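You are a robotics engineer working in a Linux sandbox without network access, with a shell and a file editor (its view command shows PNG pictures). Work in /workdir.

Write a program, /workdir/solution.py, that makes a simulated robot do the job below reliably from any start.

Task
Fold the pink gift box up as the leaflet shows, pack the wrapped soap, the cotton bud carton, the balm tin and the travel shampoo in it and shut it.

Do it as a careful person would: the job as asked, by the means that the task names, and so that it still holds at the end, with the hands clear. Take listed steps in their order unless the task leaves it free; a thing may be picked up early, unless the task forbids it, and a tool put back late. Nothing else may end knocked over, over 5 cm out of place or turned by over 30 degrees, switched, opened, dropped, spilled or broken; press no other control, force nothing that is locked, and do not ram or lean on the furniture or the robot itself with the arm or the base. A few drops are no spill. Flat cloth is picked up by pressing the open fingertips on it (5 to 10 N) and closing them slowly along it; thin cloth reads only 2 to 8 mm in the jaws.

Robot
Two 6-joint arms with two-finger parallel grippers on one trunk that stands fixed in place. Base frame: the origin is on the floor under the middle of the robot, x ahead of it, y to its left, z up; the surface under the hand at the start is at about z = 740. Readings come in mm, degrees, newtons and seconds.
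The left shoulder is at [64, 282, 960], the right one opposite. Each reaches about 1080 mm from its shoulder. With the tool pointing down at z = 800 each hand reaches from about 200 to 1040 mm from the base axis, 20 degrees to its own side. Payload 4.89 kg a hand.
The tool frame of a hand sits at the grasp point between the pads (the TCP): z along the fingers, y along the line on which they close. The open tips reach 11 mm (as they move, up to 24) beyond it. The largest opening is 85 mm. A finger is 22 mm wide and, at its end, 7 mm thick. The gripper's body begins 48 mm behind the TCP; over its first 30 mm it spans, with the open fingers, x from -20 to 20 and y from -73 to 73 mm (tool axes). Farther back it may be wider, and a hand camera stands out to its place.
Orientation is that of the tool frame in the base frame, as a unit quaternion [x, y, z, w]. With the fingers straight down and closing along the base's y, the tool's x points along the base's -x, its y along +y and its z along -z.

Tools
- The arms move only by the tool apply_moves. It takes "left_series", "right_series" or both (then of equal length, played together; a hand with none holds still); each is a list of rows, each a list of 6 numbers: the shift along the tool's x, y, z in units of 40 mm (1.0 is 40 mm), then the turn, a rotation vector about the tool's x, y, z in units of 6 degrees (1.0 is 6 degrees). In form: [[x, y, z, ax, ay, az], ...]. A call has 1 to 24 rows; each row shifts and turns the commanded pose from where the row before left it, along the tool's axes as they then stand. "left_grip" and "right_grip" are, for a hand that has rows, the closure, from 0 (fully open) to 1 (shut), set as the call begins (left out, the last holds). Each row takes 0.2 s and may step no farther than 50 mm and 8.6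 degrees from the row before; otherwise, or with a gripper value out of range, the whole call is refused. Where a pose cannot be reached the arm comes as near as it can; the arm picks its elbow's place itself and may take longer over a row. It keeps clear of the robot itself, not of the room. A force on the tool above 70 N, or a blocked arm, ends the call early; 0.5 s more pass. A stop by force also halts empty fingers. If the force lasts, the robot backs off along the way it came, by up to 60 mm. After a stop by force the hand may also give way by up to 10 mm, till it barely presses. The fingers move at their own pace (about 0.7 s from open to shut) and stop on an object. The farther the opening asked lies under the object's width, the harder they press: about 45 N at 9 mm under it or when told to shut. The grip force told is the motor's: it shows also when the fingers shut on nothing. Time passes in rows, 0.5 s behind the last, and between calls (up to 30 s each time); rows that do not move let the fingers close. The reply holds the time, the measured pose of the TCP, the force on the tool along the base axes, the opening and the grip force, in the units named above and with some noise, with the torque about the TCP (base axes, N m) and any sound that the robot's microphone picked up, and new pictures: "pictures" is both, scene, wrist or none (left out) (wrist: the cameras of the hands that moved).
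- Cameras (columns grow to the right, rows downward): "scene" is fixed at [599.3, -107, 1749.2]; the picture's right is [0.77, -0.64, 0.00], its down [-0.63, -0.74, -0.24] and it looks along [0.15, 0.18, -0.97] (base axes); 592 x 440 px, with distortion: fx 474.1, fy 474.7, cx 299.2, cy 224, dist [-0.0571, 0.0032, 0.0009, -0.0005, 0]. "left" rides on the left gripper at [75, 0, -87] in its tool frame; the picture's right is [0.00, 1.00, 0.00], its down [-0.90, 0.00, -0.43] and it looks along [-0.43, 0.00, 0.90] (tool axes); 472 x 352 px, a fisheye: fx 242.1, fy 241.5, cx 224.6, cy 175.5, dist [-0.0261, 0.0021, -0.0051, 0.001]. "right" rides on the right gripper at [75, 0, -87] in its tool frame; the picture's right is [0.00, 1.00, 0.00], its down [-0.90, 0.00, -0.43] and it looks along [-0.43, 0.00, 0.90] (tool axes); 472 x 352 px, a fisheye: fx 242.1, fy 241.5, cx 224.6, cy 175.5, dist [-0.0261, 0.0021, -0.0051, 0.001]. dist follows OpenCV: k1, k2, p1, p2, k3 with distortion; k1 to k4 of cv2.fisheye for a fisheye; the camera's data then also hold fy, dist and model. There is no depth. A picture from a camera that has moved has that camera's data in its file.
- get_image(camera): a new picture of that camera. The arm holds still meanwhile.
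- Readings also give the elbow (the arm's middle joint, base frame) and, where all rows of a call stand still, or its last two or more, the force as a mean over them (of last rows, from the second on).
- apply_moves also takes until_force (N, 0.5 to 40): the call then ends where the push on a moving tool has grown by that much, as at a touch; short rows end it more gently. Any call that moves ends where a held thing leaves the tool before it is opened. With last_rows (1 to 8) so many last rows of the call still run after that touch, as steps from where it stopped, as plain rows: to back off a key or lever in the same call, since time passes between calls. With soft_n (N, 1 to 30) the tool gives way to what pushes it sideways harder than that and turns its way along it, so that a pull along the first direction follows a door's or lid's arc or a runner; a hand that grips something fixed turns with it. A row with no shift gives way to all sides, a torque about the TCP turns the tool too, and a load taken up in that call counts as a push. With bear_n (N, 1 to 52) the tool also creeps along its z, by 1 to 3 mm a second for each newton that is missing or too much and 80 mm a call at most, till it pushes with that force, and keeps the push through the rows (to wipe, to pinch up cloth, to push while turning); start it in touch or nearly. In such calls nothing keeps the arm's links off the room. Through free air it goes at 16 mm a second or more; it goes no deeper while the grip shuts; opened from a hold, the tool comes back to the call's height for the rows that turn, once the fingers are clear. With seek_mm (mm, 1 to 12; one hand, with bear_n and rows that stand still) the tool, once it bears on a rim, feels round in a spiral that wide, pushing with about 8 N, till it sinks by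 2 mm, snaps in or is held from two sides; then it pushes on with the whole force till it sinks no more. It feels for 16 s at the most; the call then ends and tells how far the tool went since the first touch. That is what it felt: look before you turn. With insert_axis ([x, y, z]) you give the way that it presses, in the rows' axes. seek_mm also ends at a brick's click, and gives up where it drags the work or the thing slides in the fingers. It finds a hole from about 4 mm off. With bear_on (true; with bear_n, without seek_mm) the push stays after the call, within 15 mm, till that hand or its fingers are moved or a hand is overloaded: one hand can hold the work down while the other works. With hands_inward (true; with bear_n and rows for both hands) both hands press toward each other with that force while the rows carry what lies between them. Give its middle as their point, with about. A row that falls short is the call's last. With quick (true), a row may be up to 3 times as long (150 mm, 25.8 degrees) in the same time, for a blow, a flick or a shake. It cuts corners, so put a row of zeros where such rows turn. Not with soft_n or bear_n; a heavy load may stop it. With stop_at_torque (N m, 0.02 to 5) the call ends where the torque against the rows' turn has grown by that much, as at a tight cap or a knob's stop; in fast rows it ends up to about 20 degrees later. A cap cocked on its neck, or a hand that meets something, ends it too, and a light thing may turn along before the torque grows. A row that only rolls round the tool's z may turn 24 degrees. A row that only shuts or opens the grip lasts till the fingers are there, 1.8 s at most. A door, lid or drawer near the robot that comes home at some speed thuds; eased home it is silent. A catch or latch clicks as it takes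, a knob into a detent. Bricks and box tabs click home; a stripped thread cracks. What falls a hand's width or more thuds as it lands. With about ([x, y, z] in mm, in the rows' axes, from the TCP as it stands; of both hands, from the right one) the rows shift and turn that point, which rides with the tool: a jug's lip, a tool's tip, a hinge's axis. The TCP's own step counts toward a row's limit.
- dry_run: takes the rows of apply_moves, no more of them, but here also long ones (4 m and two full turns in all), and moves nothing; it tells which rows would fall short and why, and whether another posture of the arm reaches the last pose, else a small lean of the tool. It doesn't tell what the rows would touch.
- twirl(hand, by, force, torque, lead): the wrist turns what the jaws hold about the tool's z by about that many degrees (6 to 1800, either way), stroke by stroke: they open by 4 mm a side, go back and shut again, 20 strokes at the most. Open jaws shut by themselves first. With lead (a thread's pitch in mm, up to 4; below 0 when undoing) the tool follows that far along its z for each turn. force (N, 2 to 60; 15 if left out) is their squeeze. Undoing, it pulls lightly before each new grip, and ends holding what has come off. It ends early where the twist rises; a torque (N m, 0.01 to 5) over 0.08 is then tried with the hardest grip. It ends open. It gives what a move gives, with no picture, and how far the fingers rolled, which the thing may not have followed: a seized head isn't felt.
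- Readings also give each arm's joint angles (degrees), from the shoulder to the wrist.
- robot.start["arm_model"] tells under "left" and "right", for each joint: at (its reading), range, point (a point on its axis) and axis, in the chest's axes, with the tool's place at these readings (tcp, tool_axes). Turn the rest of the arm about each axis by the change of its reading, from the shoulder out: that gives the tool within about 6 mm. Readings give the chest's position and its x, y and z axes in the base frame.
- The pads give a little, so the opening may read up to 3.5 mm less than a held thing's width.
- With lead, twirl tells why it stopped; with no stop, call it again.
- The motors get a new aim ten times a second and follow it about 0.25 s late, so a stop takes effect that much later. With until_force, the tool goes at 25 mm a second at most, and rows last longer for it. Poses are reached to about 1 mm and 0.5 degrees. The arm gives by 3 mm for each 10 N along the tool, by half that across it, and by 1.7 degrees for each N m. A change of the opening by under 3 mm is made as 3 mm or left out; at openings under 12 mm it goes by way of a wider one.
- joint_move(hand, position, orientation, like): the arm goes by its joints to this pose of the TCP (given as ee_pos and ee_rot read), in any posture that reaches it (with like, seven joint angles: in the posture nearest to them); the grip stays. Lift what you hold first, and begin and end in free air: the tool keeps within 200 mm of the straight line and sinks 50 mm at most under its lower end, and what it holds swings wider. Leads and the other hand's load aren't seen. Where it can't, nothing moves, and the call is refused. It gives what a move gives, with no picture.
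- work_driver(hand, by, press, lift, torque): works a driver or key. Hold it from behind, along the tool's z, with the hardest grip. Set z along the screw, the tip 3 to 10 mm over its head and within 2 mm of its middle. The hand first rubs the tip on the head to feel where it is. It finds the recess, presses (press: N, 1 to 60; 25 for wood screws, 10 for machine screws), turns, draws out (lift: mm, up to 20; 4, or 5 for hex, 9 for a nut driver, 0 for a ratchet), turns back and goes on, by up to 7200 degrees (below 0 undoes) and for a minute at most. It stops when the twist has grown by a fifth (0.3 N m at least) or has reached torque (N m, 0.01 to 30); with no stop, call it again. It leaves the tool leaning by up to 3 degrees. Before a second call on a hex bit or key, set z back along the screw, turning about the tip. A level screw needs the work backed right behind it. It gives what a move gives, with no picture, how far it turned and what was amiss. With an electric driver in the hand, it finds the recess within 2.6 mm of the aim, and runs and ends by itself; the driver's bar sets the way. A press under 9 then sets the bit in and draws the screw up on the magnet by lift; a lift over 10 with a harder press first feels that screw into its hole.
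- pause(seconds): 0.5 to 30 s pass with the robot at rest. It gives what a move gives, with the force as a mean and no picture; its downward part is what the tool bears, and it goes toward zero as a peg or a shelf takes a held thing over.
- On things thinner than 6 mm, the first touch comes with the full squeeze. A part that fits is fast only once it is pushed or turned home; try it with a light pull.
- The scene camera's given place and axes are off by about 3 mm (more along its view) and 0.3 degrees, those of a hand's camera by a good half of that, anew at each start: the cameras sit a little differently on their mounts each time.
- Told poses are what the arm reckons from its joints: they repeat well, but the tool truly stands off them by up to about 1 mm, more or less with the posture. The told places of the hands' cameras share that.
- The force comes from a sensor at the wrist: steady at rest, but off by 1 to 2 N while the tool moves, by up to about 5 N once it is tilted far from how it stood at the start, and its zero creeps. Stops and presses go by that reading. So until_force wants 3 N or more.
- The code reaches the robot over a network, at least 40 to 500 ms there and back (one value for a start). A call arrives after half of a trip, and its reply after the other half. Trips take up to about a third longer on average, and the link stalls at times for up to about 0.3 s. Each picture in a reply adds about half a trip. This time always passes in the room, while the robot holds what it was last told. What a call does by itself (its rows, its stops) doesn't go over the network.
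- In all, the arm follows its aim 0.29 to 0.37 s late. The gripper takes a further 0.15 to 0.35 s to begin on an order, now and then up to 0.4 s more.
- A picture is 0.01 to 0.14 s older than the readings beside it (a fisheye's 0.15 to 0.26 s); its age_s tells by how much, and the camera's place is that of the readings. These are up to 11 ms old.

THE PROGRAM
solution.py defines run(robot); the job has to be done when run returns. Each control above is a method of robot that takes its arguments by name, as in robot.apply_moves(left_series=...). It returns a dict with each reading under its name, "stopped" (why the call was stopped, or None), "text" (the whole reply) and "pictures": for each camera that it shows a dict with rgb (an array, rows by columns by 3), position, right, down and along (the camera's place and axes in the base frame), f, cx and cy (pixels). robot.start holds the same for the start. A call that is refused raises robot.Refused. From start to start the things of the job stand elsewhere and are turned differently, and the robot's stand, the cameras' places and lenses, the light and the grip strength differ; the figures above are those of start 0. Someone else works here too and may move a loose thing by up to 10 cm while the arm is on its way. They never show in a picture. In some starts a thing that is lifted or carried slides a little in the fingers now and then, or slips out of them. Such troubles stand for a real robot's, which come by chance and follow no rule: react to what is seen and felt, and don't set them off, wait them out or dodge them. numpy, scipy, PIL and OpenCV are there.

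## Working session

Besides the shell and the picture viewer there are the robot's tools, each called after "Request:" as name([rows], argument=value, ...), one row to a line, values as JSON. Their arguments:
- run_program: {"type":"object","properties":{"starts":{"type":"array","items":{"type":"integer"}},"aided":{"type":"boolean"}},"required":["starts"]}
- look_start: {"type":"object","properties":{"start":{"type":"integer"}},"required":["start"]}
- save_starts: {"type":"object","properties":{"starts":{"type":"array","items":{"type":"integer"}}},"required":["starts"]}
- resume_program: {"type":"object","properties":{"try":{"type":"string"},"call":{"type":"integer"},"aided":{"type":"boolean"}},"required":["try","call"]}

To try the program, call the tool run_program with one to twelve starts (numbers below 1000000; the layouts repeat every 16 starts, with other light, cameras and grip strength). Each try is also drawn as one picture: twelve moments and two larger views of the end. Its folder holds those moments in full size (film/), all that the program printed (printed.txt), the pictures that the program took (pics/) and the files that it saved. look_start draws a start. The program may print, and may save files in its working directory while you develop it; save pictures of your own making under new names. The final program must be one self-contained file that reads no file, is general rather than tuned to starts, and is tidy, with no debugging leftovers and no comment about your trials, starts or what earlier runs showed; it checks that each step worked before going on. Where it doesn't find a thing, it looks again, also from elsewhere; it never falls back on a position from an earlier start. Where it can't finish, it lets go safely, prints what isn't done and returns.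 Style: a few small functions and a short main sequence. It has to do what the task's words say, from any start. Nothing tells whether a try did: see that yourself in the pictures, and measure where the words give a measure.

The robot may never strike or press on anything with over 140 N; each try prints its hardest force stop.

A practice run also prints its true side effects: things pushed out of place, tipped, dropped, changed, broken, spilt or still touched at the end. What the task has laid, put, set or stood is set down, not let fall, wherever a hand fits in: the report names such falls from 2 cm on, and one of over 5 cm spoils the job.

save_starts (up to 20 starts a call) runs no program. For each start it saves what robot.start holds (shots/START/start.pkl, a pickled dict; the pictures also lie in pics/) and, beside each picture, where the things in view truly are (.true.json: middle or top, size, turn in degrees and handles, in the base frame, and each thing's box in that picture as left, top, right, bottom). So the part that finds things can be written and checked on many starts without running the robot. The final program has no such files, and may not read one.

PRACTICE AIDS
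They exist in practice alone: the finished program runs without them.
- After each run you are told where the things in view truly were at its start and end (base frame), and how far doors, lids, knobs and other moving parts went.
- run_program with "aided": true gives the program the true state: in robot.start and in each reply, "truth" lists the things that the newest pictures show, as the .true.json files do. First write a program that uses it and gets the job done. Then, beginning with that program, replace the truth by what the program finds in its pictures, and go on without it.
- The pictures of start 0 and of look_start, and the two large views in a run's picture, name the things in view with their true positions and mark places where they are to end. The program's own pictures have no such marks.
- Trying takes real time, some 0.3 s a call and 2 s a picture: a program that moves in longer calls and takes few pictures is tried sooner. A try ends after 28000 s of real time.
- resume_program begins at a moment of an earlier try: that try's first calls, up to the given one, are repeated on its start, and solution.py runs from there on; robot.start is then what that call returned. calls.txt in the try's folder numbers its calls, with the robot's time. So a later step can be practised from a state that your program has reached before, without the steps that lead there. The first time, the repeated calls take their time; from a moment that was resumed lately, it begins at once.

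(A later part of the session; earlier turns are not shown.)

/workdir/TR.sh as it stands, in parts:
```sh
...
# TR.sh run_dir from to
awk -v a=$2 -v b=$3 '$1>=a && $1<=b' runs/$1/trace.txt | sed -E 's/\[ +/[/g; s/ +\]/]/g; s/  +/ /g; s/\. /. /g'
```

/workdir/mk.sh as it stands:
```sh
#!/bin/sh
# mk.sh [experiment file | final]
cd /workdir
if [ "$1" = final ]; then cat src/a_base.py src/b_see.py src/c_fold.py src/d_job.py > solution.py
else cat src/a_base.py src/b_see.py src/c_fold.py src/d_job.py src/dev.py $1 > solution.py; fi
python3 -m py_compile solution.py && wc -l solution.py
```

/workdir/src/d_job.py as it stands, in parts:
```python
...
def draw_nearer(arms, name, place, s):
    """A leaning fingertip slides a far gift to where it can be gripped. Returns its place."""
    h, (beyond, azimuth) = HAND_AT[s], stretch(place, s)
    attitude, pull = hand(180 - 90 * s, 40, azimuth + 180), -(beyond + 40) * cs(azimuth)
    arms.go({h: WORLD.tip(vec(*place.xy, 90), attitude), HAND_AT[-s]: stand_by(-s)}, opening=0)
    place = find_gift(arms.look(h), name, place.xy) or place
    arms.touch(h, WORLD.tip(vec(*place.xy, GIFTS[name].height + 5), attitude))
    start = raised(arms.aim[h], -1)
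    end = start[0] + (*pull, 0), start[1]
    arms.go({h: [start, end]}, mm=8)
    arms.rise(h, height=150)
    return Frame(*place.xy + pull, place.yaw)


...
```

```bash
cd /workdir; for s in 9 12; do grep -v "left the tool" runs/036_start$s/log.txt | cut -c1-200| tail -14; grep draw_nearer runs/036_start$s/trace.txt | sed -E 's/\[ +/[/g; s/ +\]/]/g; s/  +/ /g' ; done
```

```text
[82] > drag
[95] t=155 watch off[ 2.1 -0.1  3.6] err[-1.4 -0.1 -0.4]
[95] > drag
[108] t=176 watch off[1.4 0.3 1.3] err[-1.1 -0.7  0.3]
wrapped soap (np.float64(35.70436166685192), np.float64(-1.2005342515233313))
   [111] see wrappe base0 [ 0.5 -1.   0. ] (749.0, 0)
after [ 0.8 -0.4  0. ] {'name': 'wrapped soap', 'centre': [919.0, 409.0, 749.0], 'size': [62.0, 40.0, 19.0], 'yaw': -135.0, 'tilt': 0, 'foot_top_z': [740.0, 759.0]}
[117] > pick_up wrapped soap 1
   [121] see wrappe base0 [ 0.6 -0.2  0. ] (749.0, 0)
   [124] see wrappe base0 [ 0.1 -0.7  0. ] (749.0, 0)
cotton bud carton (np.float64(-360.3417412805535), np.float64(-9.667923985084641))
balm tin (np.float64(-323.7128567874121), np.float64(11.40827734742447))
travel shampoo (np.float64(-179.6826982211859), np.float64(12.522727403985147))
real 324s
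109 182.5 experiment:1173>draw_nearer:801 L[374.1 -391.6 88.4] F[-1.2 0.2 2.1] w0.0 g19 R[-319.5 10.6 219.8] F[0. 0.1 0.2] w0.0 g21 
112 185.8 draw_nearer:803>touch:232 L[379.9 -397.2 77.4] F[-1.3 -0.4 1.2] w0.0 g19 R[-319.7 10.7 219.7] F[0. 0. -0.2] w0.0 g21 
113 188.8 draw_nearer:803>touch:233 L[380.7 -397.4 28.4] F[-1.2 -0.4 2.6] w0.0 g19 R[-319.6 10.6 219.7] F[0.2 0.1 0.3] w0.0 g21 
114 191.2 draw_nearer:803>touch:235 L[380.5 -397.3 23.1] F[-1.6 0.2 2.7] w0.0 g19 R[-319.6 10.6 219.7] F[-0.2 0.3 0.1] w0.0 g22 STOP
115 194.3 experiment:1173>draw_nearer:806 L[382.7 -321.6 22.9] F[-1.5 -1.1 4.2] w0.0 g19 R[-319.5 10.6 219.7] F[0. 0.2 -0.2] w0.0 g21 
116 196.1 draw_nearer:807>rise:225 L[383. -322.2 154.9] F[-1.8 -0.6 2.1] w0.0 g18 R[-319.4 10.5 219.6] F[-0.2 0.1 -0.1] w0.0 g21 
cotton bud carton (np.float64(2.1979589361424132), np.float64(-14.93828939032866))
   [64] see cotton base0 [ 0.9 -1.8  0. ] (749.0, 0)
after [-3.8 -0.9  0. ] {'name': 'cotton bud carton', 'centre': [890.0, 199.0, 749.0], 'size': [76.0, 38.0, 18.0], 'yaw': 156.0, 'tilt': 0, 'foot_top_z': [740.0, 758.0]}
[70] > pick_up cotton bud carton 1
   [74] see cotton base0 [ 0.3 -1.7  0. ] (749.0, 0)
   [77] see cotton base0 [ 0.4 -1.4  0. ] (749.0, 0)
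balm tin (np.float64(-253.09658047335506), np.float64(12.78052800028131))
travel shampoo (np.float64(105.01793444316695), np.float64(18.65736610537897))
   [87] see travel base0 [-6.5 -3.6 -0.6] (749.0, 1)
after [-5.9 -6.   0.4] {'name': 'travel shampoo', 'centre': [878.0, -144.0, 749.0], 'size': [34.0, 70.0, 19.0], 'yaw': -72.0, 'tilt': 1, 'foot_top_z': [739.0, 759.0]}
[93] > pick_up travel shampoo -1
   [97] see travel base0 [-7.1 -2.5  0.4] (749.0, 1)
   [100] see travel base0 [-7.7 -2.6  0.4] (749.0, 1)
real 231s
62 87.1 experiment:1173>draw_nearer:801 L[196.1 -263.9 90.6] F[-1.3 -1.1 1.5] w0.0 g11 R[-303.4 46.4 219.8] F[0.4 -0.6 -0.2] w0.0 g16 
65 89.5 draw_nearer:803>touch:232 L[194.3 -264.8 78.8] F[-1.3 -1.7 1.8] w0.0 g10 R[-302.9 46.6 220.] F[0.3 -0.6 0.1] w0.0 g16 
66 92.2 draw_nearer:803>touch:233 L[194.5 -265.7 29.6] F[-1.4 -1.4 1.6] w0.0 g11 R[-302.9 46.5 220.] F[0.2 -0.5 -0.2] w0.0 g16 
67 94.5 draw_nearer:803>touch:235 L[194.5 -265.4 23.3] F[-1.4 -1.7 2.5] w0.0 g12 R[-302.9 46.6 220.] F[0.4 -0.5 -0.1] w0.0 g16 STOP
68 96.7 experiment:1173>draw_nearer:806 L[204.5 -223.8 22.9] F[-1.4 -2.6 4.4] w0.0 g11 R[-302.9 46.7 220.] F[0.5 -0.4 -0.1] w0.0 g15 
69 98.2 draw_nearer:807>rise:225 L[203.6 -224. 155.] F[-1.3 -1.4 1.1] w0.0 g11 R[-302.8 46.5 219.9] F[0.3 -0.3 -0.2] w0.0 g16 
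85 122.2 experiment:1173>draw_nearer:801 L[294.3 66.4 219.9] F[-0.3 -0.5 0.3] w0.0 g17 R[-90.1 -354. 91.1] F[1.5 -2.2 -0.8] w0.0 g17 
88 125.4 draw_nearer:803>touch:232 L[294.2 66.3 220.] F[-0.2 -0.5 0.2] w0.0 g17 R[-92.4 -356. 80.1] F[1.3 -2.1 -0.9] w0.0 g17 
89 128.2 draw_nearer:803>touch:233 L[294.3 66.3 220.] F[-0.1 -0.4 0.1] w0.0 g17 R[-92.6 -356.5 30.1] F[1. -2.2 -0.6] w0.0 g17 
90 130.5 draw_nearer:803>touch:235 L[294.3 66.3 220.] F[-0.3 -0.4 0.3] w0.0 g16 R[-92.6 -356.7 22.9] F[1.1 -2.6 0.1] w0.0 g17 STOP
91 135.3 experiment:1173>draw_nearer:806 L[294.3 66.5 220.] F[-0.1 -0.5 0.2] w0.0 g16 R[-144.2 -221.3 22.3] F[1.6 -3.8 2.2] w0.0 g17 
92 136.9 draw_nearer:807>rise:225 L[294.2 66.3 219.9] F[-0.6 -0.5 0.2] w0.0 g17 R[-144.6 -221.4 155.3] F[1.6 -3. -0.6] w0.0 g17 
```

```bash
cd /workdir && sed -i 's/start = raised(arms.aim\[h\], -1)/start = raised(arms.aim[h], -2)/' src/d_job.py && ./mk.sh
```

```text
1166 solution.py
```

Request:
run_program(starts=[27,28,29,30,31,41,18,19,20,21], aided=true)

```text
start 27: the program ran to its end; ended at 822 s after 460 calls; force stops 0; side effects: none; picture: runs/037_start27/film.png
truly, at the start (base frame, mm): pink gift box middle [683.0, 1.0, 741.0], turned 117.0 degrees; wrapped soap middle [651.0, 300.0, 749.0], turned -17.0 degrees; pink gift box inside top [682.0, 1.0, 743.0], turned 117.0 degrees; cotton bud carton middle [490.0, 135.0, 749.0], turned -15.0 degrees; balm tin middle [677.0, -208.0, 749.0], turned -46.0 degrees; travel shampoo middle [856.0, -227.0, 749.0], turned -29.0 degrees; pink gift box left lid wing middle [565.0, -165.0, 741.0], turned to 0.0 degrees (shut 90.0, open 0.0); pink gift box lid flap middle [452.0, -118.0, 741.0], turned to 0.0 degrees (shut 90.0, open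 0.0); pink gift box lid middle [525.0, -80.0, 741.0], turned to 0.0 degrees (shut 90.0, open 0.0); pink gift box left back ear middle [650.0, -133.0, 741.0], turned to 0.0 degrees (shut 90.0, open 0.0); pink gift box right side middle [636.0, 94.0, 741.0], turned to 0.0 degrees (shut 90.0, open 0.0); pink gift box right front ear middle [720.0, 137.0, 741.0], turned to -0.0 degrees (shut 90.0, open 0.0); pink gift box back wall middle [602.0, -41.0, 741.0], turned to -0.0 degrees (shut 90.0, open 0.0); pink gift box right back ear middle [555.0, 52.0, 741.0], turned to 0.0 degrees (shut 90.0, open 0.0); pink gift box right lid wing middle [480.0, 2.0, 741.0], turned to 0.0 degrees (shut 90.0, open 0.0); pink gift box left side middle [731.0, -91.0, 741.0], turned to 0.0 degrees (shut 90.0, open 0.0)
truly, at the end (base frame, mm): pink gift box inside top [564.0, 58.0, 743.0], turned 90.0 degrees; pink gift box right lid wing middle [562.0, 134.0, 769.0], turned to 93.9 degrees (shut 90.0, open 0.0); pink gift box left lid wing middle [562.0, -18.0, 769.0], turned to 94.8 degrees (shut 90.0, open 0.0); pink gift box right side middle [566.0, 140.0, 764.0], turned to 90.0 degrees (shut 90.0, open 0.0); pink gift box left side middle [566.0, -23.0, 764.0], turned to 90.0 degrees (shut 90.0, open 0.0); pink gift box lid middle [559.0, 58.0, 786.0], turned to 93.0 degrees (shut 90.0, open 0.0); pink gift box back wall middle [496.0, 58.0, 764.0], turned to 87.2 degrees (shut 90.0, open 0.0); pink gift box wall top middle [632.0, 58.0, 786.0], turned to 94.8 degrees (shut 90.0, open 0.0); pink gift box inner wall middle [628.0, 58.0, 764.0], turned to 84.3 degrees (shut 90.0, open 0.0); pink gift box front wall middle [635.0, 58.0, 764.0], turned to 89.4 degrees (shut 90.0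, open 0.0)
truly, parts that move: pink gift box left lid wing turns from 90 (shut) to 0 (open) degrees: 0 at the start, 0 to 159.9 on the way, 94.8 at the end; pink gift box lid flap turns from 90 (shut) to 0 (open) degrees: 0 at the start, -0.2 to 96.3 on the way, 86.5 at the end; pink gift box lid turns from 90 (shut) to 0 (open) degrees: 0 at the start, -2.3 to 93 on the way, 93 at the end; pink gift box left back ear turns from 90 (shut) to 0 (open) degrees: 0 at the start, -51.3 to 160.3 on the way, 89.4 at the end; pink gift box right side turns from 90 (shut) to 0 (open) degrees: 0 at the start, 0 to 155.5 on the way, 90 at the end; pink gift box right front ear turns from 90 (shut) to 0 (open) degrees: -0 at the start, -61.9 to 149 on the way, 89.6 at the end; pink gift box back wall turns from 90 (shut) to 0 (open) degrees: -0 at the start, -0 to 90.7 on the way, 87.2 at the end; pink gift box right back ear turns from 90 (shut) to 0 (open) degrees: 0 at the start, -61.8 to 159.6 on the way, 89.4 at the end
The box is folded, packed and shut.

start 28: the program ran to its end; ended at 944 s after 455 calls; force stops 0; side effects: none; picture: runs/037_start28/film.png
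truly, at the start (base frame, mm): pink gift box middle [804.0, 16.0, 741.0], turned 60.0 degrees; wrapped soap middle [754.0, 376.0, 749.0], turned 147.0 degrees; pink gift box inside top [803.0, 17.0, 743.0], turned 60.0 degrees; cotton bud carton middle [926.0, 189.0, 749.0], turned 156.0 degrees; balm tin middle [718.0, -219.0, 749.0], turned 123.0 degrees; travel shampoo middle [1016.0, -100.0, 749.0], turned -71.0 degrees; pink gift box left side middle [753.0, -74.0, 741.0], turned to 0.0 degrees (shut 90.0, open 0.0); pink gift box right lid wing middle [693.0, 187.0, 741.0], turned to 0.0 degrees (shut 90.0, open 0.0); pink gift box left back ear middle [674.0, -29.0, 741.0], turned to 0.0 degrees (shut 90.0, open 0.0); pink gift box left front ear middle [835.0, -121.0, 741.0], turned to -0.0 degrees (shut 90.0, open 0.0); pink gift box lid flap middle [578.0, 145.0, 741.0], turned to 0.0 degrees (shut 90.0, open 0.0); pink gift box left lid wing middle [601.0, 24.0, 741.0], turned to 0.0 degrees (shut 90.0, open 0.0); pink gift box lid middle [649.0, 104.0, 741.0], turned to 0.0 degrees (shut 90.0, open 0.0); pink gift box right back ear middle [777.0, 152.0, 741.0], turned to 0.0 degrees (shut 90.0, open 0.0)
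truly, at the end (base frame, mm): pink gift box left lid wing middle [659.0, -75.0, 768.0], turned to 91.9 degrees (shut 90.0, open 0.0); pink gift box right lid wing middle [668.0, 78.0, 768.0], turned to 93.5 degrees (shut 90.0, open 0.0); pink gift box left side middle [664.0, -80.0, 764.0], turned to 90.3 degrees (shut 90.0, open 0.0); pink gift box right side middle [673.0, 83.0, 764.0], turned to 90.1 degrees (shut 90.0, open 0.0); pink gift box lid middle [661.0, 2.0, 785.0], turned to 94.3 degrees (shut 90.0, open 0.0); pink gift box back wall middle [598.0, 5.0, 764.0], turned to 87.3 degrees (shut 90.0, open 0.0); pink gift box wall top middle [734.0, -2.0, 786.0], turned to 94.7 degrees (shut 90.0, open 0.0); pink gift box inner wall middle [731.0, -2.0, 764.0], turned to 84.4 degrees (shut 90.0, open 0.0); pink gift box front wall middle [738.0, -2.0, 764.0], turned to 89.4 degrees (shut 90.0, open 0.0)
truly, parts that move: pink gift box left side turns from 90 (shut) to 0 (open) degrees: 0 at the start, 0 to 153 on the way, 90.3 at the end; pink gift box right lid wing turns from 90 (shut) to 0 (open) degrees: 0 at the start, 0 to 157.7 on the way, 93.5 at the end; pink gift box left back ear turns from 90 (shut) to 0 (open) degrees: 0 at the start, -53.5 to 159.5 on the way, 89.4 at the end; pink gift box left front ear turns from 90 (shut) to 0 (open) degrees: -0 at the start, -53.5 to 150.7 on the way, 89.6 at the end; pink gift box lid flap turns from 90 (shut) to 0 (open) degrees: 0 at the start, 0 to 95.4 on the way, 85.3 at the end; pink gift box left lid wing turns from 90 (shut) to 0 (open) degrees: 0 at the start, 0 to 155 on the way, 91.9 at the end; pink gift box lid turns from 90 (shut) to 0 (open) degrees: 0 at the start, -2.3 to 94.3 on the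 way, 94.3 at the end; pink gift box right back ear turns from 90 (shut) to 0 (open) degrees: 0 at the start, -54.7 to 161.2 on the way, 89.4 at the end
Looking again: the wrapped soap is no longer where it was
The box is folded, packed and shut.

start 29: the program ran to its end; ended at 906 s after 487 calls; force stops 0; side effects: none; picture: runs/037_start29/film.png
truly, at the start (base frame, mm): pink gift box middle [508.0, 58.0, 741.0], turned -136.0 degrees; wrapped soap middle [448.0, 377.0, 749.0], turned -8.0 degrees; pink gift box inside top [509.0, 57.0, 743.0], turned -136.0 degrees; cotton bud carton middle [654.0, 310.0, 749.0], turned -11.0 degrees; balm tin middle [693.0, -265.0, 749.0], turned -105.0 degrees; travel shampoo middle [641.0, -391.0, 749.0], turned 151.0 degrees; pink gift box left front ear middle [517.0, 198.0, 741.0], turned to -0.0 degrees (shut 90.0, open 0.0); pink gift box left side middle [583.0, 131.0, 741.0], turned to 0.0 degrees (shut 90.0, open 0.0); pink gift box right lid wing middle [566.0, -137.0, 741.0], turned to 0.0 degrees (shut 90.0, open 0.0); pink gift box lid flap middle [689.0, -129.0, 741.0], turned to 0.0 degrees (shut 90.0, open 0.0); pink gift box lid middle [632.0, -70.0, 741.0], turned to 0.0 degrees (shut 90.0, open 0.0); pink gift box left back ear middle [646.0, 65.0, 741.0], turned to 0.0 degrees (shut 90.0, open 0.0); pink gift box front wall middle [444.0, 124.0, 741.0], turned to -0.0 degrees (shut 90.0, open 0.0); pink gift box wall top middle [426.0, 143.0, 741.0], turned to -0.0 degrees (shut 90.0, open 0.0); pink gift box inner wall middle [408.0, 161.0, 741.0], turned to 0.0 degrees (shut 90.0, open 0.0); pink gift box right back ear middle [497.0, -79.0, 741.0], turned to 0.0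 degrees (shut 90.0, open 0.0)
truly, at the end (base frame, mm): pink gift box right lid wing middle [512.0, 167.0, 778.0], turned to 93.9 degrees (shut 90.0, open 0.0); pink gift box left lid wing middle [511.0, 16.0, 778.0], turned to 96.0 degrees (shut 90.0, open 0.0); pink gift box right side middle [515.0, 172.0, 764.0], turned to 90.0 degrees (shut 90.0, open 0.0); pink gift box left side middle [514.0, 9.0, 764.0], turned to 90.0 degrees (shut 90.0, open 0.0); pink gift box lid middle [507.0, 91.0, 794.0], turned to 86.4 degrees (shut 90.0, open 0.0); pink gift box back wall middle [444.0, 91.0, 764.0], turned to 86.5 degrees (shut 90.0, open 0.0); pink gift box wall top middle [581.0, 91.0, 786.0], turned to 94.8 degrees (shut 90.0, open 0.0); pink gift box inner wall middle [577.0, 91.0, 764.0], turned to 84.3 degrees (shut 90.0, open 0.0); pink gift box front wall middle [584.0, 91.0, 764.0], turned to 89.4 degrees (shut 90.0, open 0.0); gift box leaflet middle [893.0, 8.0, 873.0], turned -103.0 degrees
truly, parts that move: pink gift box left front ear turns from 90 (shut) to 0 (open) degrees: -0 at the start, -60.6 to 150.1 on the way, 89.6 at the end; pink gift box left side turns from 90 (shut) to 0 (open) degrees: 0 at the start, 0 to 155.1 on the way, 90 at the end; pink gift box right lid wing turns from 90 (shut) to 0 (open) degrees: 0 at the start, 0 to 158.1 on the way, 93.9 at the end; pink gift box lid flap turns from 90 (shut) to 0 (open) degrees: 0 at the start, -0.1 to 95.9 on the way, 90.7 at the end; pink gift box lid turns from 90 (shut) to 0 (open) degrees: 0 at the start, -2.3 to 86.4 on the way, 86.4 at the end; pink gift box left back ear turns from 90 (shut) to 0 (open) degrees: 0 at the start, -60.5 to 160.9 on the way, 89.3 at the end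; pink gift box front wall turns from 90 (shut) to 0 (open) degrees: -0 at the start, -0 to 90.6 on the way, 89.4 at the end; pink gift box wall top turns from 90 (shut) to 0 (open) degrees: -0 at the start, -0 to 97.5 on the way, 94.8 at the end
The box is folded, packed and shut.

start 30: the program ran to its end; ended at 1040 s after 520 calls; force stops 0; side effects: none; picture: runs/037_start30/film.png
truly, at the start (base frame, mm): pink gift box middle [749.0, 154.0, 741.0], turned 153.0 degrees; wrapped soap middle [565.0, 216.0, 749.0], turned -156.0 degrees; pink gift box inside top [748.0, 152.0, 743.0], turned 153.0 degrees; cotton bud carton middle [460.0, 249.0, 749.0], turned -153.0 degrees; balm tin middle [551.0, -136.0, 749.0], turned 139.0 degrees; travel shampoo middle [705.0, -236.0, 749.0], turned 80.0 degrees; pink gift box lid flap middle [631.0, -78.0, 741.0], turned to 0.0 degrees (shut 90.0, open 0.0); pink gift box left lid wing middle [751.0, -50.0, 741.0], turned to 0.0 degrees (shut 90.0, open 0.0); pink gift box right side middle [656.0, 201.0, 741.0], turned to 0.0 degrees (shut 90.0, open 0.0); pink gift box right front ear middle [699.0, 285.0, 741.0], turned to -0.0 degrees (shut 90.0, open 0.0); pink gift box lid middle [668.0, -5.0, 741.0], turned to 0.0 degrees (shut 90.0, open 0.0); pink gift box right back ear middle [615.0, 120.0, 741.0], turned to 0.0 degrees (shut 90.0, open 0.0); pink gift box right lid wing middle [583.0, 35.0, 741.0], turned to 0.0 degrees (shut 90.0, open 0.0); pink gift box left back ear middle [801.0, 26.0, 741.0], turned to 0.0 degrees (shut 90.0, open 0.0); pink gift box front wall middle [791.0, 236.0, 741.0], turned to -0.0 degrees (shut 90.0, open 0.0); pink gift box wall top middle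 [802.0, 259.0, 741.0], turned to -0.0 degrees (shut 90.0, open 0.0)
truly, at the end (base frame, mm): pink gift box inside top [559.0, 64.0, 743.0], turned 90.0 degrees; pink gift box right lid wing middle [556.0, 139.0, 767.0], turned to 94.8 degrees (shut 90.0, open 0.0); pink gift box left lid wing middle [555.0, -11.0, 767.0], turned to 96.3 degrees (shut 90.0, open 0.0); pink gift box left side middle [560.0, -18.0, 764.0], turned to 90.5 degrees (shut 90.0, open 0.0); pink gift box right side middle [561.0, 145.0, 764.0], turned to 90.0 degrees (shut 90.0, open 0.0); pink gift box lid middle [554.0, 64.0, 784.0], turned to 94.7 degrees (shut 90.0, open 0.0); pink gift box back wall middle [490.0, 64.0, 764.0], turned to 87.4 degrees (shut 90.0, open 0.0); pink gift box wall top middle [627.0, 63.0, 786.0], turned to 94.8 degrees (shut 90.0, open 0.0); pink gift box inner wall middle [623.0, 63.0, 764.0], turned to 84.3 degrees (shut 90.0, open 0.0); pink gift box front wall middle [630.0, 63.0, 764.0], turned to 89.4 degrees (shut 90.0, open 0.0)
truly, parts that move: pink gift box lid flap turns from 90 (shut) to 0 (open) degrees: 0 at the start, 0 to 97.5 on the way, 84.9 at the end; pink gift box left lid wing turns from 90 (shut) to 0 (open) degrees: 0 at the start, 0 to 158.8 on the way, 96.3 at the end; pink gift box right side turns from 90 (shut) to 0 (open) degrees: 0 at the start, 0 to 152.7 on the way, 90 at the end; pink gift box right front ear turns from 90 (shut) to 0 (open) degrees: -0 at the start, -52.5 to 150.2 on the way, 89.6 at the end; pink gift box lid turns from 90 (shut) to 0 (open) degrees: 0 at the start, -2.3 to 94.7 on the way, 94.7 at the end; pink gift box right back ear turns from 90 (shut) to 0 (open) degrees: 0 at the start,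 -52.4 to 158.5 on the way, 89.3 at the end; pink gift box right lid wing turns from 90 (shut) to 0 (open) degrees: 0 at the start, 0 to 159.6 on the way, 94.8 at the end; pink gift box left back ear turns from 90 (shut) to 0 (open) degrees: 0 at the start, -56.5 to 160.5 on the way, 89.4 at the end
The box is folded, packed and shut.

start 31: the program ran to its end; ended at 897 s after 447 calls; force stops 0; side effects: none; picture: runs/037_start31/film.png
truly, at the start (base frame, mm): pink gift box middle [726.0, 96.0, 741.0], turned 98.0 degrees; wrapped soap middle [740.0, 441.0, 749.0], turned -50.0 degrees; pink gift box inside top [725.0, 95.0, 743.0], turned 98.0 degrees; cotton bud carton middle [826.0, 349.0, 749.0], turned -100.0 degrees; balm tin middle [744.0, -102.0, 749.0], turned 66.0 degrees; travel shampoo middle [639.0, -184.0, 749.0], turned -99.0 degrees; pink gift box left lid wing middle [560.0, -23.0, 741.0], turned to 0.0 degrees (shut 90.0, open 0.0); pink gift box left back ear middle [651.0, -20.0, 741.0], turned to 0.0 degrees (shut 90.0, open 0.0); pink gift box right back ear middle [621.0, 186.0, 741.0], turned to 0.0 degrees (shut 90.0, open 0.0); pink gift box left side middle [741.0, -7.0, 741.0], turned to 0.0 degrees (shut 90.0, open 0.0); pink gift box right lid wing middle [534.0, 163.0, 741.0], turned to 0.0 degrees (shut 90.0, open 0.0); pink gift box lid middle [550.0, 70.0, 741.0], turned to 0.0 degrees (shut 90.0, open 0.0); pink gift box right side middle [712.0, 199.0, 741.0], turned to 0.0 degrees (shut 90.0, open 0.0); pink gift box lid flap middle [469.0, 59.0, 741.0], turned to 0.0 degrees (shut 90.0, open 0.0); pink gift box back wall middle [635.0, 83.0, 741.0], turned to -0.0 degrees (shut 90.0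, open 0.0); pink gift box left front ear middle [834.0, 6.0, 741.0], turned to -0.0 degrees (shut 90.0, open 0.0)
truly, at the end (base frame, mm): pink gift box middle [665.0, 1.0, 741.0], turned 90.0 degrees; pink gift box inside top [664.0, 1.0, 743.0], turned 90.0 degrees; pink gift box left lid wing middle [661.0, -75.0, 769.0], turned to 93.9 degrees (shut 90.0, open 0.0); pink gift box right lid wing middle [661.0, 77.0, 769.0], turned to 93.8 degrees (shut 90.0, open 0.0); pink gift box left side middle [665.0, -81.0, 764.0], turned to 90.0 degrees (shut 90.0, open 0.0); pink gift box right side middle [665.0, 82.0, 764.0], turned to 90.0 degrees (shut 90.0, open 0.0); pink gift box lid middle [658.0, 1.0, 786.0], turned to 93.1 degrees (shut 90.0, open 0.0); pink gift box back wall middle [595.0, 1.0, 764.0], turned to 87.2 degrees (shut 90.0, open 0.0); pink gift box wall top middle [731.0, 1.0, 786.0], turned to 94.8 degrees (shut 90.0, open 0.0); pink gift box inner wall middle [728.0, 1.0, 764.0], turned to 84.3 degrees (shut 90.0, open 0.0); pink gift box front wall middle [735.0, 1.0, 764.0], turned to 89.4 degrees (shut 90.0, open 0.0)
truly, parts that move: pink gift box left lid wing turns from 90 (shut) to 0 (open) degrees: 0 at the start, 0 to 158.1 on the way, 93.9 at the end; pink gift box left back ear turns from 90 (shut) to 0 (open) degrees: 0 at the start, -53.3 to 158 on the way, 89.4 at the end; pink gift box right back ear turns from 90 (shut) to 0 (open) degrees: 0 at the start, -51.1 to 160.9 on the way, 89.4 at the end; pink gift box left side turns from 90 (shut) to 0 (open) degrees: 0 at the start, 0 to 153 on the way, 90 at the end; pink gift box right lid wing turns from 90 (shut) to 0 (open) degrees: 0 at the start, 0 to 157.8 on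 the way, 93.8 at the end; pink gift box lid turns from 90 (shut) to 0 (open) degrees: 0 at the start, -2.3 to 93.1 on the way, 93.1 at the end; pink gift box right side turns from 90 (shut) to 0 (open) degrees: 0 at the start, 0 to 152.3 on the way, 90 at the end; pink gift box lid flap turns from 90 (shut) to 0 (open) degrees: 0 at the start, -0.1 to 96 on the way, 86.4 at the end
The box is folded, packed and shut.

start 41: the program ran to its end; ended at 863 s after 472 calls; force stops 0; side effects: none; picture: runs/037_start41/film.png
truly, at the start (base frame, mm): pink gift box middle [795.0, 99.0, 741.0], turned -177.0 degrees; wrapped soap middle [995.0, 408.0, 749.0], turned -135.0 degrees; pink gift box inside top [795.0, 98.0, 743.0], turned -177.0 degrees; cotton bud carton middle [590.0, 350.0, 749.0], turned 129.0 degrees; balm tin middle [617.0, -52.0, 749.0], turned 130.0 degrees; travel shampoo middle [728.0, -261.0, 749.0], turned -73.0 degrees; pink gift box right lid wing middle [712.0, -87.0, 741.0], turned to 0.0 degrees (shut 90.0, open 0.0); pink gift box lid flap middle [811.0, -160.0, 741.0], turned to 0.0 degrees (shut 90.0, open 0.0); pink gift box right back ear middle [697.0, 2.0, 741.0], turned to 0.0 degrees (shut 90.0, open 0.0); pink gift box lid middle [806.0, -79.0, 741.0], turned to -0.0 degrees (shut 90.0, open 0.0); pink gift box right front ear middle [685.0, 187.0, 741.0], turned to -0.0 degrees (shut 90.0, open 0.0); pink gift box inner wall middle [786.0, 242.0, 741.0], turned to 0.0 degrees (shut 90.0, open 0.0); pink gift box back wall middle [801.0, 8.0, 741.0], turned to -0.0 degrees (shut 90.0, open 0.0); pink gift box wall top middle [788.0, 217.0, 741.0], turned to -0.0 degrees (shut 90.0, open 0.0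); pink gift box right side middle [691.0, 93.0, 741.0], turned to 0.0 degrees (shut 90.0, open 0.0); pink gift box left lid wing middle [900.0, -76.0, 741.0], turned to 0.0 degrees (shut 90.0, open 0.0)
truly, at the end (base frame, mm): pink gift box inside top [611.0, 23.0, 743.0], turned 92.0 degrees; pink gift box right lid wing middle [605.0, 98.0, 770.0], turned to 93.6 degrees (shut 90.0, open 0.0); pink gift box left lid wing middle [611.0, -54.0, 770.0], turned to 93.0 degrees (shut 90.0, open 0.0); pink gift box right side middle [610.0, 104.0, 764.0], turned to 90.0 degrees (shut 90.0, open 0.0); pink gift box left side middle [616.0, -59.0, 764.0], turned to 90.0 degrees (shut 90.0, open 0.0); pink gift box lid middle [605.0, 22.0, 787.0], turned to 92.5 degrees (shut 90.0, open 0.0); pink gift box back wall middle [542.0, 20.0, 764.0], turned to 87.1 degrees (shut 90.0, open 0.0); pink gift box wall top middle [679.0, 25.0, 786.0], turned to 94.9 degrees (shut 90.0, open 0.0); pink gift box inner wall middle [675.0, 25.0, 764.0], turned to 84.2 degrees (shut 90.0, open 0.0); pink gift box front wall middle [682.0, 25.0, 764.0], turned to 89.4 degrees (shut 90.0, open 0.0)
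truly, parts that move: pink gift box right lid wing turns from 90 (shut) to 0 (open) degrees: 0 at the start, 0 to 157.9 on the way, 93.6 at the end; pink gift box lid flap turns from 90 (shut) to 0 (open) degrees: 0 at the start, -1.2 to 97.3 on the way, 86.9 at the end; pink gift box right back ear turns from 90 (shut) to 0 (open) degrees: 0 at the start, -55.8 to 160.3 on the way, 89.4 at the end; pink gift box lid turns from 90 (shut) to 0 (open) degrees: -0 at the start, -2.3 to 92.5 on the way, 92.5 at the end; pink gift box right front ear turns from 90 (shut) to 0 (open) degrees: -0 at the start, -55.9 to 149.4 on the way, 89.6 at the end; pink gift box inner wall turns from 90 (shut) to 0 (open) degrees: 0 at the start, -1 to 109.7 on the way, 84.2 at the end; pink gift box back wall turns from 90 (shut) to 0 (open) degrees: -0 at the start, -0 to 90.7 on the way, 87.1 at the end; pink gift box wall top turns from 90 (shut) to 0 (open) degrees: -0 at the start, -0 to 98 on the way, 94.9 at the end
The box is folded, packed and shut.

start 18: the program ran to its end; ended at 849 s after 456 calls; force stops 0; side effects: none; picture: runs/037_start18/film.png
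truly, at the start (base frame, mm): pink gift box middle [623.0, -136.0, 741.0], turned 92.0 degrees; wrapped soap middle [679.0, 134.0, 749.0], turned 177.0 degrees; pink gift box inside top [621.0, -136.0, 743.0], turned 92.0 degrees; cotton bud carton middle [657.0, 367.0, 749.0], turned -39.0 degrees; balm tin middle [522.0, -422.0, 749.0], turned 56.0 degrees; travel shampoo middle [634.0, -316.0, 749.0], turned 82.0 degrees; pink gift box left front ear middle [721.0, -236.0, 741.0], turned to -0.0 degrees (shut 90.0, open 0.0); pink gift box left side middle [627.0, -240.0, 741.0], turned to 0.0 degrees (shut 90.0, open 0.0); pink gift box left back ear middle [536.0, -244.0, 741.0], turned to 0.0 degrees (shut 90.0, open 0.0); pink gift box right side middle [619.0, -32.0, 741.0], turned to 0.0 degrees (shut 90.0, open 0.0); pink gift box right back ear middle [528.0, -36.0, 741.0], turned to 0.0 degrees (shut 90.0, open 0.0); pink gift box front wall middle [715.0, -132.0, 741.0], turned to -0.0 degrees (shut 90.0, open 0.0); pink gift box wall top middle [740.0, -131.0, 741.0], turned to -0.0 degrees (shut 90.0, open 0.0); pink gift box inner wall middle [766.0, -130.0, 741.0], turned to 0.0 degrees (shut 90.0, open 0.0); pink gift box right front ear middle [713.0, -28.0, 741.0], turned to -0.0 degrees (shut 90.0, open 0.0); pink gift box right lid wing middle [438.0, -50.0, 741.0], turned to 0.0 degrees (shut 90.0, open 0.0)
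truly, at the end (base frame, mm): pink gift box inside top [515.0, 92.0, 743.0], turned 89.0 degrees; pink gift box left lid wing middle [511.0, 16.0, 769.0], turned to 93.2 degrees (shut 90.0, open 0.0); pink gift box right lid wing middle [514.0, 168.0, 769.0], turned to 94.1 degrees (shut 90.0, open 0.0); pink gift box left side middle [515.0, 11.0, 764.0], turned to 90.0 degrees (shut 90.0, open 0.0); pink gift box right side middle [519.0, 174.0, 764.0], turned to 90.0 degrees (shut 90.0, open 0.0); pink gift box lid middle [510.0, 92.0, 786.0], turned to 93.0 degrees (shut 90.0, open 0.0); pink gift box back wall middle [447.0, 94.0, 764.0], turned to 87.2 degrees (shut 90.0, open 0.0); pink gift box wall top middle [583.0, 91.0, 786.0], turned to 92.5 degrees (shut 90.0, open 0.0); pink gift box inner wall middle [579.0, 91.0, 764.0], turned to 86.6 degrees (shut 90.0, open 0.0); pink gift box front wall middle [586.0, 91.0, 764.0], turned to 89.4 degrees (shut 90.0, open 0.0)
truly, parts that move: pink gift box left front ear turns from 90 (shut) to 0 (open) degrees: -0 at the start, -60.5 to 146.8 on the way, 89.6 at the end; pink gift box left side turns from 90 (shut) to 0 (open) degrees: 0 at the start, 0 to 155.1 on the way, 90 at the end; pink gift box left back ear turns from 90 (shut) to 0 (open) degrees: 0 at the start, -60.5 to 159.3 on the way, 89.4 at the end; pink gift box right side turns from 90 (shut) to 0 (open) degrees: 0 at the start, 0 to 154.9 on the way, 90 at the end; pink gift box right back ear turns from 90 (shut) to 0 (open) degrees: 0 at the start, -60 to 160.5 on the way, 89.4 at the end; pink gift box front wall turns from 90 (shut) to 0 (open) degrees: -0 at the start, -0 to 90.6 on the way, 89.4 at the end; pink gift box wall top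 turns from 90 (shut) to 0 (open) degrees: -0 at the start, -0.2 to 98.1 on the way, 92.5 at the end; pink gift box inner wall turns from 90 (shut) to 0 (open) degrees: 0 at the start, 0 to 109.5 on the way, 86.6 at the end
Looking again: the wrapped soap is no longer where it was
The box is folded, packed and shut.

start 19: the program ran to its end; ended at 876 s after 472 calls; force stops 0; side effects: none; picture: runs/037_start19/film.png
truly, at the start (base frame, mm): pink gift box middle [728.0, 180.0, 741.0], turned 169.0 degrees; wrapped soap middle [672.0, 456.0, 749.0], turned -45.0 degrees; pink gift box inside top [728.0, 178.0, 743.0], turned 169.0 degrees; cotton bud carton middle [864.0, 384.0, 749.0], turned 133.0 degrees; balm tin middle [825.0, -217.0, 749.0], turned -2.0 degrees; travel shampoo middle [690.0, -275.0, 749.0], turned 47.0 degrees; pink gift box lid flap middle [681.0, -76.0, 741.0], turned to 0.0 degrees (shut 90.0, open 0.0); pink gift box right front ear middle [644.0, 291.0, 741.0], turned to -0.0 degrees (shut 90.0, open 0.0); pink gift box right side middle [626.0, 199.0, 741.0], turned to 0.0 degrees (shut 90.0, open 0.0); pink gift box lid middle [696.0, 4.0, 741.0], turned to 0.0 degrees (shut 90.0, open 0.0); pink gift box right lid wing middle [603.0, 19.0, 741.0], turned to 0.0 degrees (shut 90.0, open 0.0); pink gift box left lid wing middle [787.0, -16.0, 741.0], turned to 0.0 degrees (shut 90.0, open 0.0); pink gift box right back ear middle [610.0, 109.0, 741.0], turned to 0.0 degrees (shut 90.0, open 0.0); pink gift box wall top middle [750.0, 295.0, 741.0], turned to -0.0 degrees (shut 90.0, open 0.0); pink gift box inner wall middle [755.0, 320.0, 741.0], turned to 0.0 degrees (shut 90.0, open 0.0); pink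 gift box front wall middle [745.0, 270.0, 741.0], turned to -0.0 degrees (shut 90.0, open 0.0)
truly, at the end (base frame, mm): pink gift box inside top [659.0, 0.0, 743.0], turned 90.0 degrees; pink gift box left lid wing middle [656.0, -77.0, 769.0], turned to 92.6 degrees (shut 90.0, open 0.0); pink gift box right lid wing middle [656.0, 76.0, 769.0], turned to 92.8 degrees (shut 90.0, open 0.0); pink gift box left side middle [661.0, -82.0, 764.0], turned to 90.0 degrees (shut 90.0, open 0.0); pink gift box right side middle [661.0, 81.0, 764.0], turned to 90.0 degrees (shut 90.0, open 0.0); pink gift box lid middle [654.0, 0.0, 786.0], turned to 93.2 degrees (shut 90.0, open 0.0); pink gift box back wall middle [591.0, -1.0, 764.0], turned to 87.2 degrees (shut 90.0, open 0.0); pink gift box wall top middle [727.0, 0.0, 786.0], turned to 93.4 degrees (shut 90.0, open 0.0); pink gift box inner wall middle [723.0, 0.0, 764.0], turned to 85.7 degrees (shut 90.0, open 0.0); pink gift box front wall middle [730.0, 0.0, 764.0], turned to 89.4 degrees (shut 90.0, open 0.0); gift box leaflet middle [1034.0, 94.0, 873.0], turned -88.0 degrees
truly, parts that move: pink gift box lid flap turns from 90 (shut) to 0 (open) degrees: 0 at the start, -0.6 to 95.9 on the way, 86.3 at the end; pink gift box right front ear turns from 90 (shut) to 0 (open) degrees: -0 at the start, -54.3 to 150 on the way, 89.6 at the end; pink gift box right side turns from 90 (shut) to 0 (open) degrees: 0 at the start, 0 to 153.2 on the way, 90 at the end; pink gift box lid turns from 90 (shut) to 0 (open) degrees: 0 at the start, -2.3 to 93.2 on the way, 93.2 at the end; pink gift box right lid wing turns from 90 (shut) to 0 (open) degrees: 0 at the start, 0 to 156.6 on the way, 92.8 at the end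; pink gift box left lid wing turns from 90 (shut) to 0 (open) degrees: 0 at the start, 0 to 156.2 on the way, 92.6 at the end; pink gift box right back ear turns from 90 (shut) to 0 (open) degrees: 0 at the start, -54.2 to 159.4 on the way, 89.4 at the end; pink gift box wall top turns from 90 (shut) to 0 (open) degrees: -0 at the start, -0 to 97.9 on the way, 93.4 at the end
Looking again: stopped in row 7 (left hand): the held thing left the tool; the commanded pose is now the measured one
The box is folded, packed and shut.

start 20: the program ran to its end; ended at 859 s after 473 calls; force stops 0; side effects: none; picture: runs/037_start20/film.png
truly, at the start (base frame, mm): pink gift box middle [679.0, -18.0, 741.0], turned -170.0 degrees; wrapped soap middle [525.0, 169.0, 749.0], turned 16.0 degrees; pink gift box inside top [679.0, -20.0, 743.0], turned -170.0 degrees; cotton bud carton middle [694.0, 390.0, 749.0], turned -18.0 degrees; balm tin middle [919.0, -285.0, 749.0], turned -46.0 degrees; travel shampoo middle [439.0, -204.0, 749.0], turned 84.0 degrees; pink gift box right lid wing middle [619.0, -213.0, 741.0], turned to 0.0 degrees (shut 90.0, open 0.0); pink gift box lid middle [711.0, -194.0, 741.0], turned to -0.0 degrees (shut 90.0, open 0.0); pink gift box right back ear middle [593.0, -127.0, 741.0], turned to 0.0 degrees (shut 90.0, open 0.0); pink gift box lid flap middle [726.0, -274.0, 741.0], turned to 0.0 degrees (shut 90.0, open 0.0); pink gift box back wall middle [695.0, -109.0, 741.0], turned to -0.0 degrees (shut 90.0, open 0.0); pink gift box left lid wing middle [804.0, -179.0, 741.0], turned to 0.0 degrees (shut 90.0, open 0.0); pink gift box right side middle [576.0, -37.0, 741.0], turned to 0.0 degrees (shut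 90.0, open 0.0); pink gift box left back ear middle [797.0, -89.0, 741.0], turned to 0.0 degrees (shut 90.0, open 0.0); pink gift box inner wall middle [653.0, 123.0, 741.0], turned to 0.0 degrees (shut 90.0, open 0.0); pink gift box wall top middle [658.0, 97.0, 741.0], turned to -0.0 degrees (shut 90.0, open 0.0)
truly, at the end (base frame, mm): pink gift box inside top [560.0, 61.0, 743.0], turned 90.0 degrees; pink gift box left lid wing middle [557.0, -15.0, 768.0], turned to 93.4 degrees (shut 90.0, open 0.0); pink gift box right lid wing middle [557.0, 136.0, 768.0], turned to 94.2 degrees (shut 90.0, open 0.0); pink gift box left side middle [562.0, -21.0, 764.0], turned to 90.0 degrees (shut 90.0, open 0.0); pink gift box right side middle [561.0, 142.0, 764.0], turned to 90.1 degrees (shut 90.0, open 0.0); pink gift box lid middle [554.0, 61.0, 785.0], turned to 93.7 degrees (shut 90.0, open 0.0); pink gift box back wall middle [491.0, 60.0, 764.0], turned to 87.3 degrees (shut 90.0, open 0.0); pink gift box wall top middle [627.0, 61.0, 786.0], turned to 94.3 degrees (shut 90.0, open 0.0); pink gift box inner wall middle [624.0, 61.0, 764.0], turned to 84.8 degrees (shut 90.0, open 0.0); pink gift box front wall middle [631.0, 61.0, 764.0], turned to 89.4 degrees (shut 90.0, open 0.0)
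truly, parts that move: pink gift box right lid wing turns from 90 (shut) to 0 (open) degrees: 0 at the start, 0 to 158.5 on the way, 94.2 at the end; pink gift box lid turns from 90 (shut) to 0 (open) degrees: -0 at the start, -2.3 to 93.7 on the way, 93.7 at the end; pink gift box right back ear turns from 90 (shut) to 0 (open) degrees: 0 at the start, -61.2 to 160.3 on the way, 89.5 at the end; pink gift box lid flap turns from 90 (shut) to 0 (open) degrees: 0 at the start, 0 to 96.9 on the way, 85.8 at the end; pink gift box back wall turns from 90 (shut) to 0 (open) degrees: -0 at the start, -0 to 90.7 on the way, 87.3 at the end; pink gift box left lid wing turns from 90 (shut) to 0 (open) degrees: 0 at the start, 0 to 157.1 on the way, 93.4 at the end; pink gift box right side turns from 90 (shut) to 0 (open) degrees: 0 at the start, 0 to 155.3 on the way, 90.1 at the end; pink gift box left back ear turns from 90 (shut) to 0 (open) degrees: 0 at the start, -53.4 to 161.1 on the way, 89.6 at the end
The box is folded, packed and shut.

start 21: the program ran to its end; ended at 762 s after 405 calls; force stops 0; side effects: none; picture: runs/037_start21/film.png
truly, at the start (base frame, mm): pink gift box middle [764.0, -41.0, 741.0], turned 100.0 degrees; wrapped soap middle [680.0, 264.0, 749.0], turned -132.0 degrees; pink gift box inside top [762.0, -42.0, 743.0], turned 100.0 degrees; cotton bud carton middle [941.0, 397.0, 749.0], turned 157.0 degrees; balm tin middle [642.0, -247.0, 749.0], turned -125.0 degrees; travel shampoo middle [844.0, -247.0, 749.0], turned 144.0 degrees; pink gift box left lid wing middle [601.0, -164.0, 741.0], turned to 0.0 degrees (shut 90.0, open 0.0); pink gift box left back ear middle [692.0, -159.0, 741.0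], turned to 0.0 degrees (shut 90.0, open 0.0); pink gift box lid middle [588.0, -71.0, 741.0], turned to 0.0 degrees (shut 90.0, open 0.0); pink gift box lid flap middle [507.0, -85.0, 741.0], turned to 0.0 degrees (shut 90.0, open 0.0); pink gift box back wall middle [673.0, -57.0, 741.0], turned to -0.0 degrees (shut 90.0, open 0.0); pink gift box left side middle [781.0, -144.0, 741.0], turned to 0.0 degrees (shut 90.0, open 0.0); pink gift box right back ear middle [656.0, 46.0, 741.0], turned to 0.0 degrees (shut 90.0, open 0.0); pink gift box right side middle [746.0, 61.0, 741.0], turned to 0.0 degrees (shut 90.0, open 0.0); pink gift box right lid wing middle [569.0, 21.0, 741.0], turned to 0.0 degrees (shut 90.0, open 0.0); pink gift box right front ear middle [839.0, 77.0, 741.0], turned to -0.0 degrees (shut 90.0, open 0.0)
truly, at the end (base frame, mm): pink gift box middle [664.0, 1.0, 741.0], turned 91.0 degrees; pink gift box inside top [662.0, 1.0, 743.0], turned 91.0 degrees; pink gift box left lid wing middle [661.0, -75.0, 768.0], turned to 93.3 degrees (shut 90.0, open 0.0); pink gift box right lid wing middle [658.0, 77.0, 768.0], turned to 93.9 degrees (shut 90.0, open 0.0); pink gift box left side middle [665.0, -81.0, 764.0], turned to 90.0 degrees (shut 90.0, open 0.0); pink gift box right side middle [663.0, 82.0, 764.0], turned to 90.0 degrees (shut 90.0, open 0.0); pink gift box lid middle [657.0, 1.0, 785.0], turned to 93.9 degrees (shut 90.0, open 0.0); pink gift box back wall middle [594.0, 0.0, 764.0], turned to 87.3 degrees (shut 90.0, open 0.0); pink gift box wall top middle [730.0, 2.0, 786.0], turned to 94.8 degrees (shut 90.0, open 0.0); pink gift box inner wall middle [726.0, 2.0, 764.0], turned to 84.3 degrees (shut 90.0, open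 0.0); pink gift box front wall middle [733.0, 2.0, 764.0], turned to 89.4 degrees (shut 90.0, open 0.0)
truly, parts that move: pink gift box left lid wing turns from 90 (shut) to 0 (open) degrees: 0 at the start, 0 to 157.6 on the way, 93.3 at the end; pink gift box left back ear turns from 90 (shut) to 0 (open) degrees: 0 at the start, -53 to 159.5 on the way, 89.4 at the end; pink gift box lid turns from 90 (shut) to 0 (open) degrees: 0 at the start, -2.3 to 93.9 on the way, 93.9 at the end; pink gift box lid flap turns from 90 (shut) to 0 (open) degrees: 0 at the start, -0.1 to 96.2 on the way, 85.6 at the end; pink gift box back wall turns from 90 (shut) to 0 (open) degrees: -0 at the start, -0 to 90.7 on the way, 87.3 at the end; pink gift box left side turns from 90 (shut) to 0 (open) degrees: 0 at the start, 0 to 152.9 on the way, 90 at the end; pink gift box right back ear turns from 90 (shut) to 0 (open) degrees: 0 at the start, -52.9 to 160.6 on the way, 89.4 at the end; pink gift box right side turns from 90 (shut) to 0 (open) degrees: 0 at the start, 0 to 152.8 on the way, 90 at the end
The box is folded, packed and shut.
```

```bash
cd /workdir && ./S.sh 037 | grep -v "^park\|^drag\|^The box"; grep -h "lid=" runs/037*/log.txt | grep "flap=" | sed -E 's/.*(back=.*)/\1/' | cut -c1-80
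```

```text
== 037_start18  [500.5 89.7] err [1.5, 0.9, 0.8] real 1414s
s+91 s-92 front49 s+88 s-89 front89 flap47 w-94 w+95 lid93 flap86
inside wrap[38 22 12 -90 0] cott[-31 34 12 -2 0] balm[37 -32 12 -35 0] trav[-37 -21 12 -90 1]
[320] INTERRUPTED the wrapped soap is no longer where it was ['fetch:1001', 'pick_up:827']
[326] see wrappe base3 None (749.0, 0)
[432] see travel base3 [0.8 11.5 0.] (752.0, 1)
== 037_start19  [651 0.] err [2.1, 0.8, 0.5] real 1476s
s+90 s-90 front48 front89 flap46 w-93 w+93 lid93 flap86
inside wrap[37 23 12 89 0] cott[-29 35 12 -1 0] balm[38 -31 12 88 0] trav[-35 -18 12 89 1]
[336] INTERRUPTED stopped in row 7 (left hand): the held thing left the tool; the commanded pose is now the measured one ['fetch:1002', 'put_in:863', 'go:220']
[342] see wrappe base3 None (749.0, 0)
[448] see travel base3 [0.8 11.4 0.] (752.0, 1)
== 037_start20  [551 59.2] err [2.1, 0.9, 0.7] real 1482s
s+92 s-90 front49 front89 flap47 w-94 w+94 lid94 flap86
inside wrap[37 23 12 -90 0] cott[-30 35 12 -1 0] balm[37 -33 12 44 0] trav[-38 -19 12 -90 1]
[449] see travel base3 [0.5 12.8 0.] (752.0, 1)
== 037_start21  [652.5 0.] err [3.6, 2.0, 0.7] real 1395s
s+90 s-90 front49 front89 flap47 w-94 w+94 lid94 flap86
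inside wrap[39 24 12 -89 0] cott[-28 37 12 -1 0] balm[38 -31 12 -35 0] trav[-36 -17 12 89 1]
[381] see travel base3 [0.3 13.2 0.] (752.0, 1)
== 037_start27  [554 56.8] err [2.3, 1.3, 0.6] real 1472s
s+92 s-90 front48 front89 flap46 w-95 w+94 lid93 flap86
inside wrap[36 23 12 89 0] cott[-29 36 12 -1 0] balm[36 -32 12 44 0] trav[-20 -18 12 89 1]
== 037_start28  [654.9 0.] err [2.1, 0.7, 0.7] real 1679s
s+91 s-90 front49 front89 flap47 w-92 w+94 lid94 flap85
inside wrap[37 23 12 89 0] cott[-27 36 12 -1 0] balm[36 -32 12 32 0] trav[-19 -17 12 -90 1]
[303] INTERRUPTED the wrapped soap is no longer where it was ['fetch:1001', 'pick_up:827']
[309] see wrappe base3 None (749.0, 0)
== 037_start29  [506.5 86.1] err [2.2, 1.2, 0.5] real 1637s
s+92 s-92 front49 s+89 front89 flap46 w-94 w+94 lid86 flap91
inside wrap[37 23 12 -90 0] cott[-31 35 12 0 0] balm[37 -32 12 -15 0] trav[-39 -18 12 89 1]
== 037_start30  [550.5 59.6] err [2.4, 1.2, 0.7] real 1870s
s+90 s-91 front49 front89 flap47 w-94 w+95 lid86 flap91 w-97 lid87 flap91 w-100 lid95 flap85 w-96
inside wrap[37 23 12 -90 0] cott[-29 36 12 -2 0] balm[36 -34 12 49 0] trav[-38 -17 12 -90 1]
== 037_start31  [650.5 0.] err [1.9, 1.5, 0.7] real 1562s
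s+90 s-90 front48 front89 flap46 w-94 w+94 lid93 flap86
inside wrap[37 21 12 89 0] cott[-28 35 12 -2 0] balm[37 -35 12 -24 0] trav[-21 -20 12 89 1]
== 037_start41  [600.5 19.6] err [2.3, 1.1, 0.5] real 1445s
s+91 s-90 front48 front89 flap45 w-93 w+94 lid92 flap87
inside wrap[38 24 12 -90 0] cott[-30 35 12 0 0] balm[40 -29 12 39 0] trav[-20 -19 12 89 1]
back=88/87 lid=101/93 flap=90/86 be+=99/89 be-=95/89
back=90/87 lid=104/93 flap=91/86 be+=94/89 be-=94/89
back=90/87 lid=97/94 flap=91/86 be+=93/90 be-=95/90
back=92/87 lid=94/94 flap=85/86 be+=93/89 be-=94/89
back=89/87 lid=99/93 flap=87/86 be+=98/89 be-=99/89
back=90/87 lid=101/94 flap=87/85 be+=98/89 be-=93/89
back=89/86 lid=103/86 flap=86/91 be+=98/89 be-=97/89
back=90/87 lid=84/86 flap=98/91 w-=99/97 be+=94/89 be-=94/89
back=90/87 lid=84/87 flap=99/91 w-=99/100
back=91/87 lid=95/95 flap=86/85 w-=99/96
back=90/87 lid=101/93 flap=85/86 be+=97/89 be-=96/89
back=89/87 lid=99/92 flap=85/87 be+=96/89 be-=96/89
```

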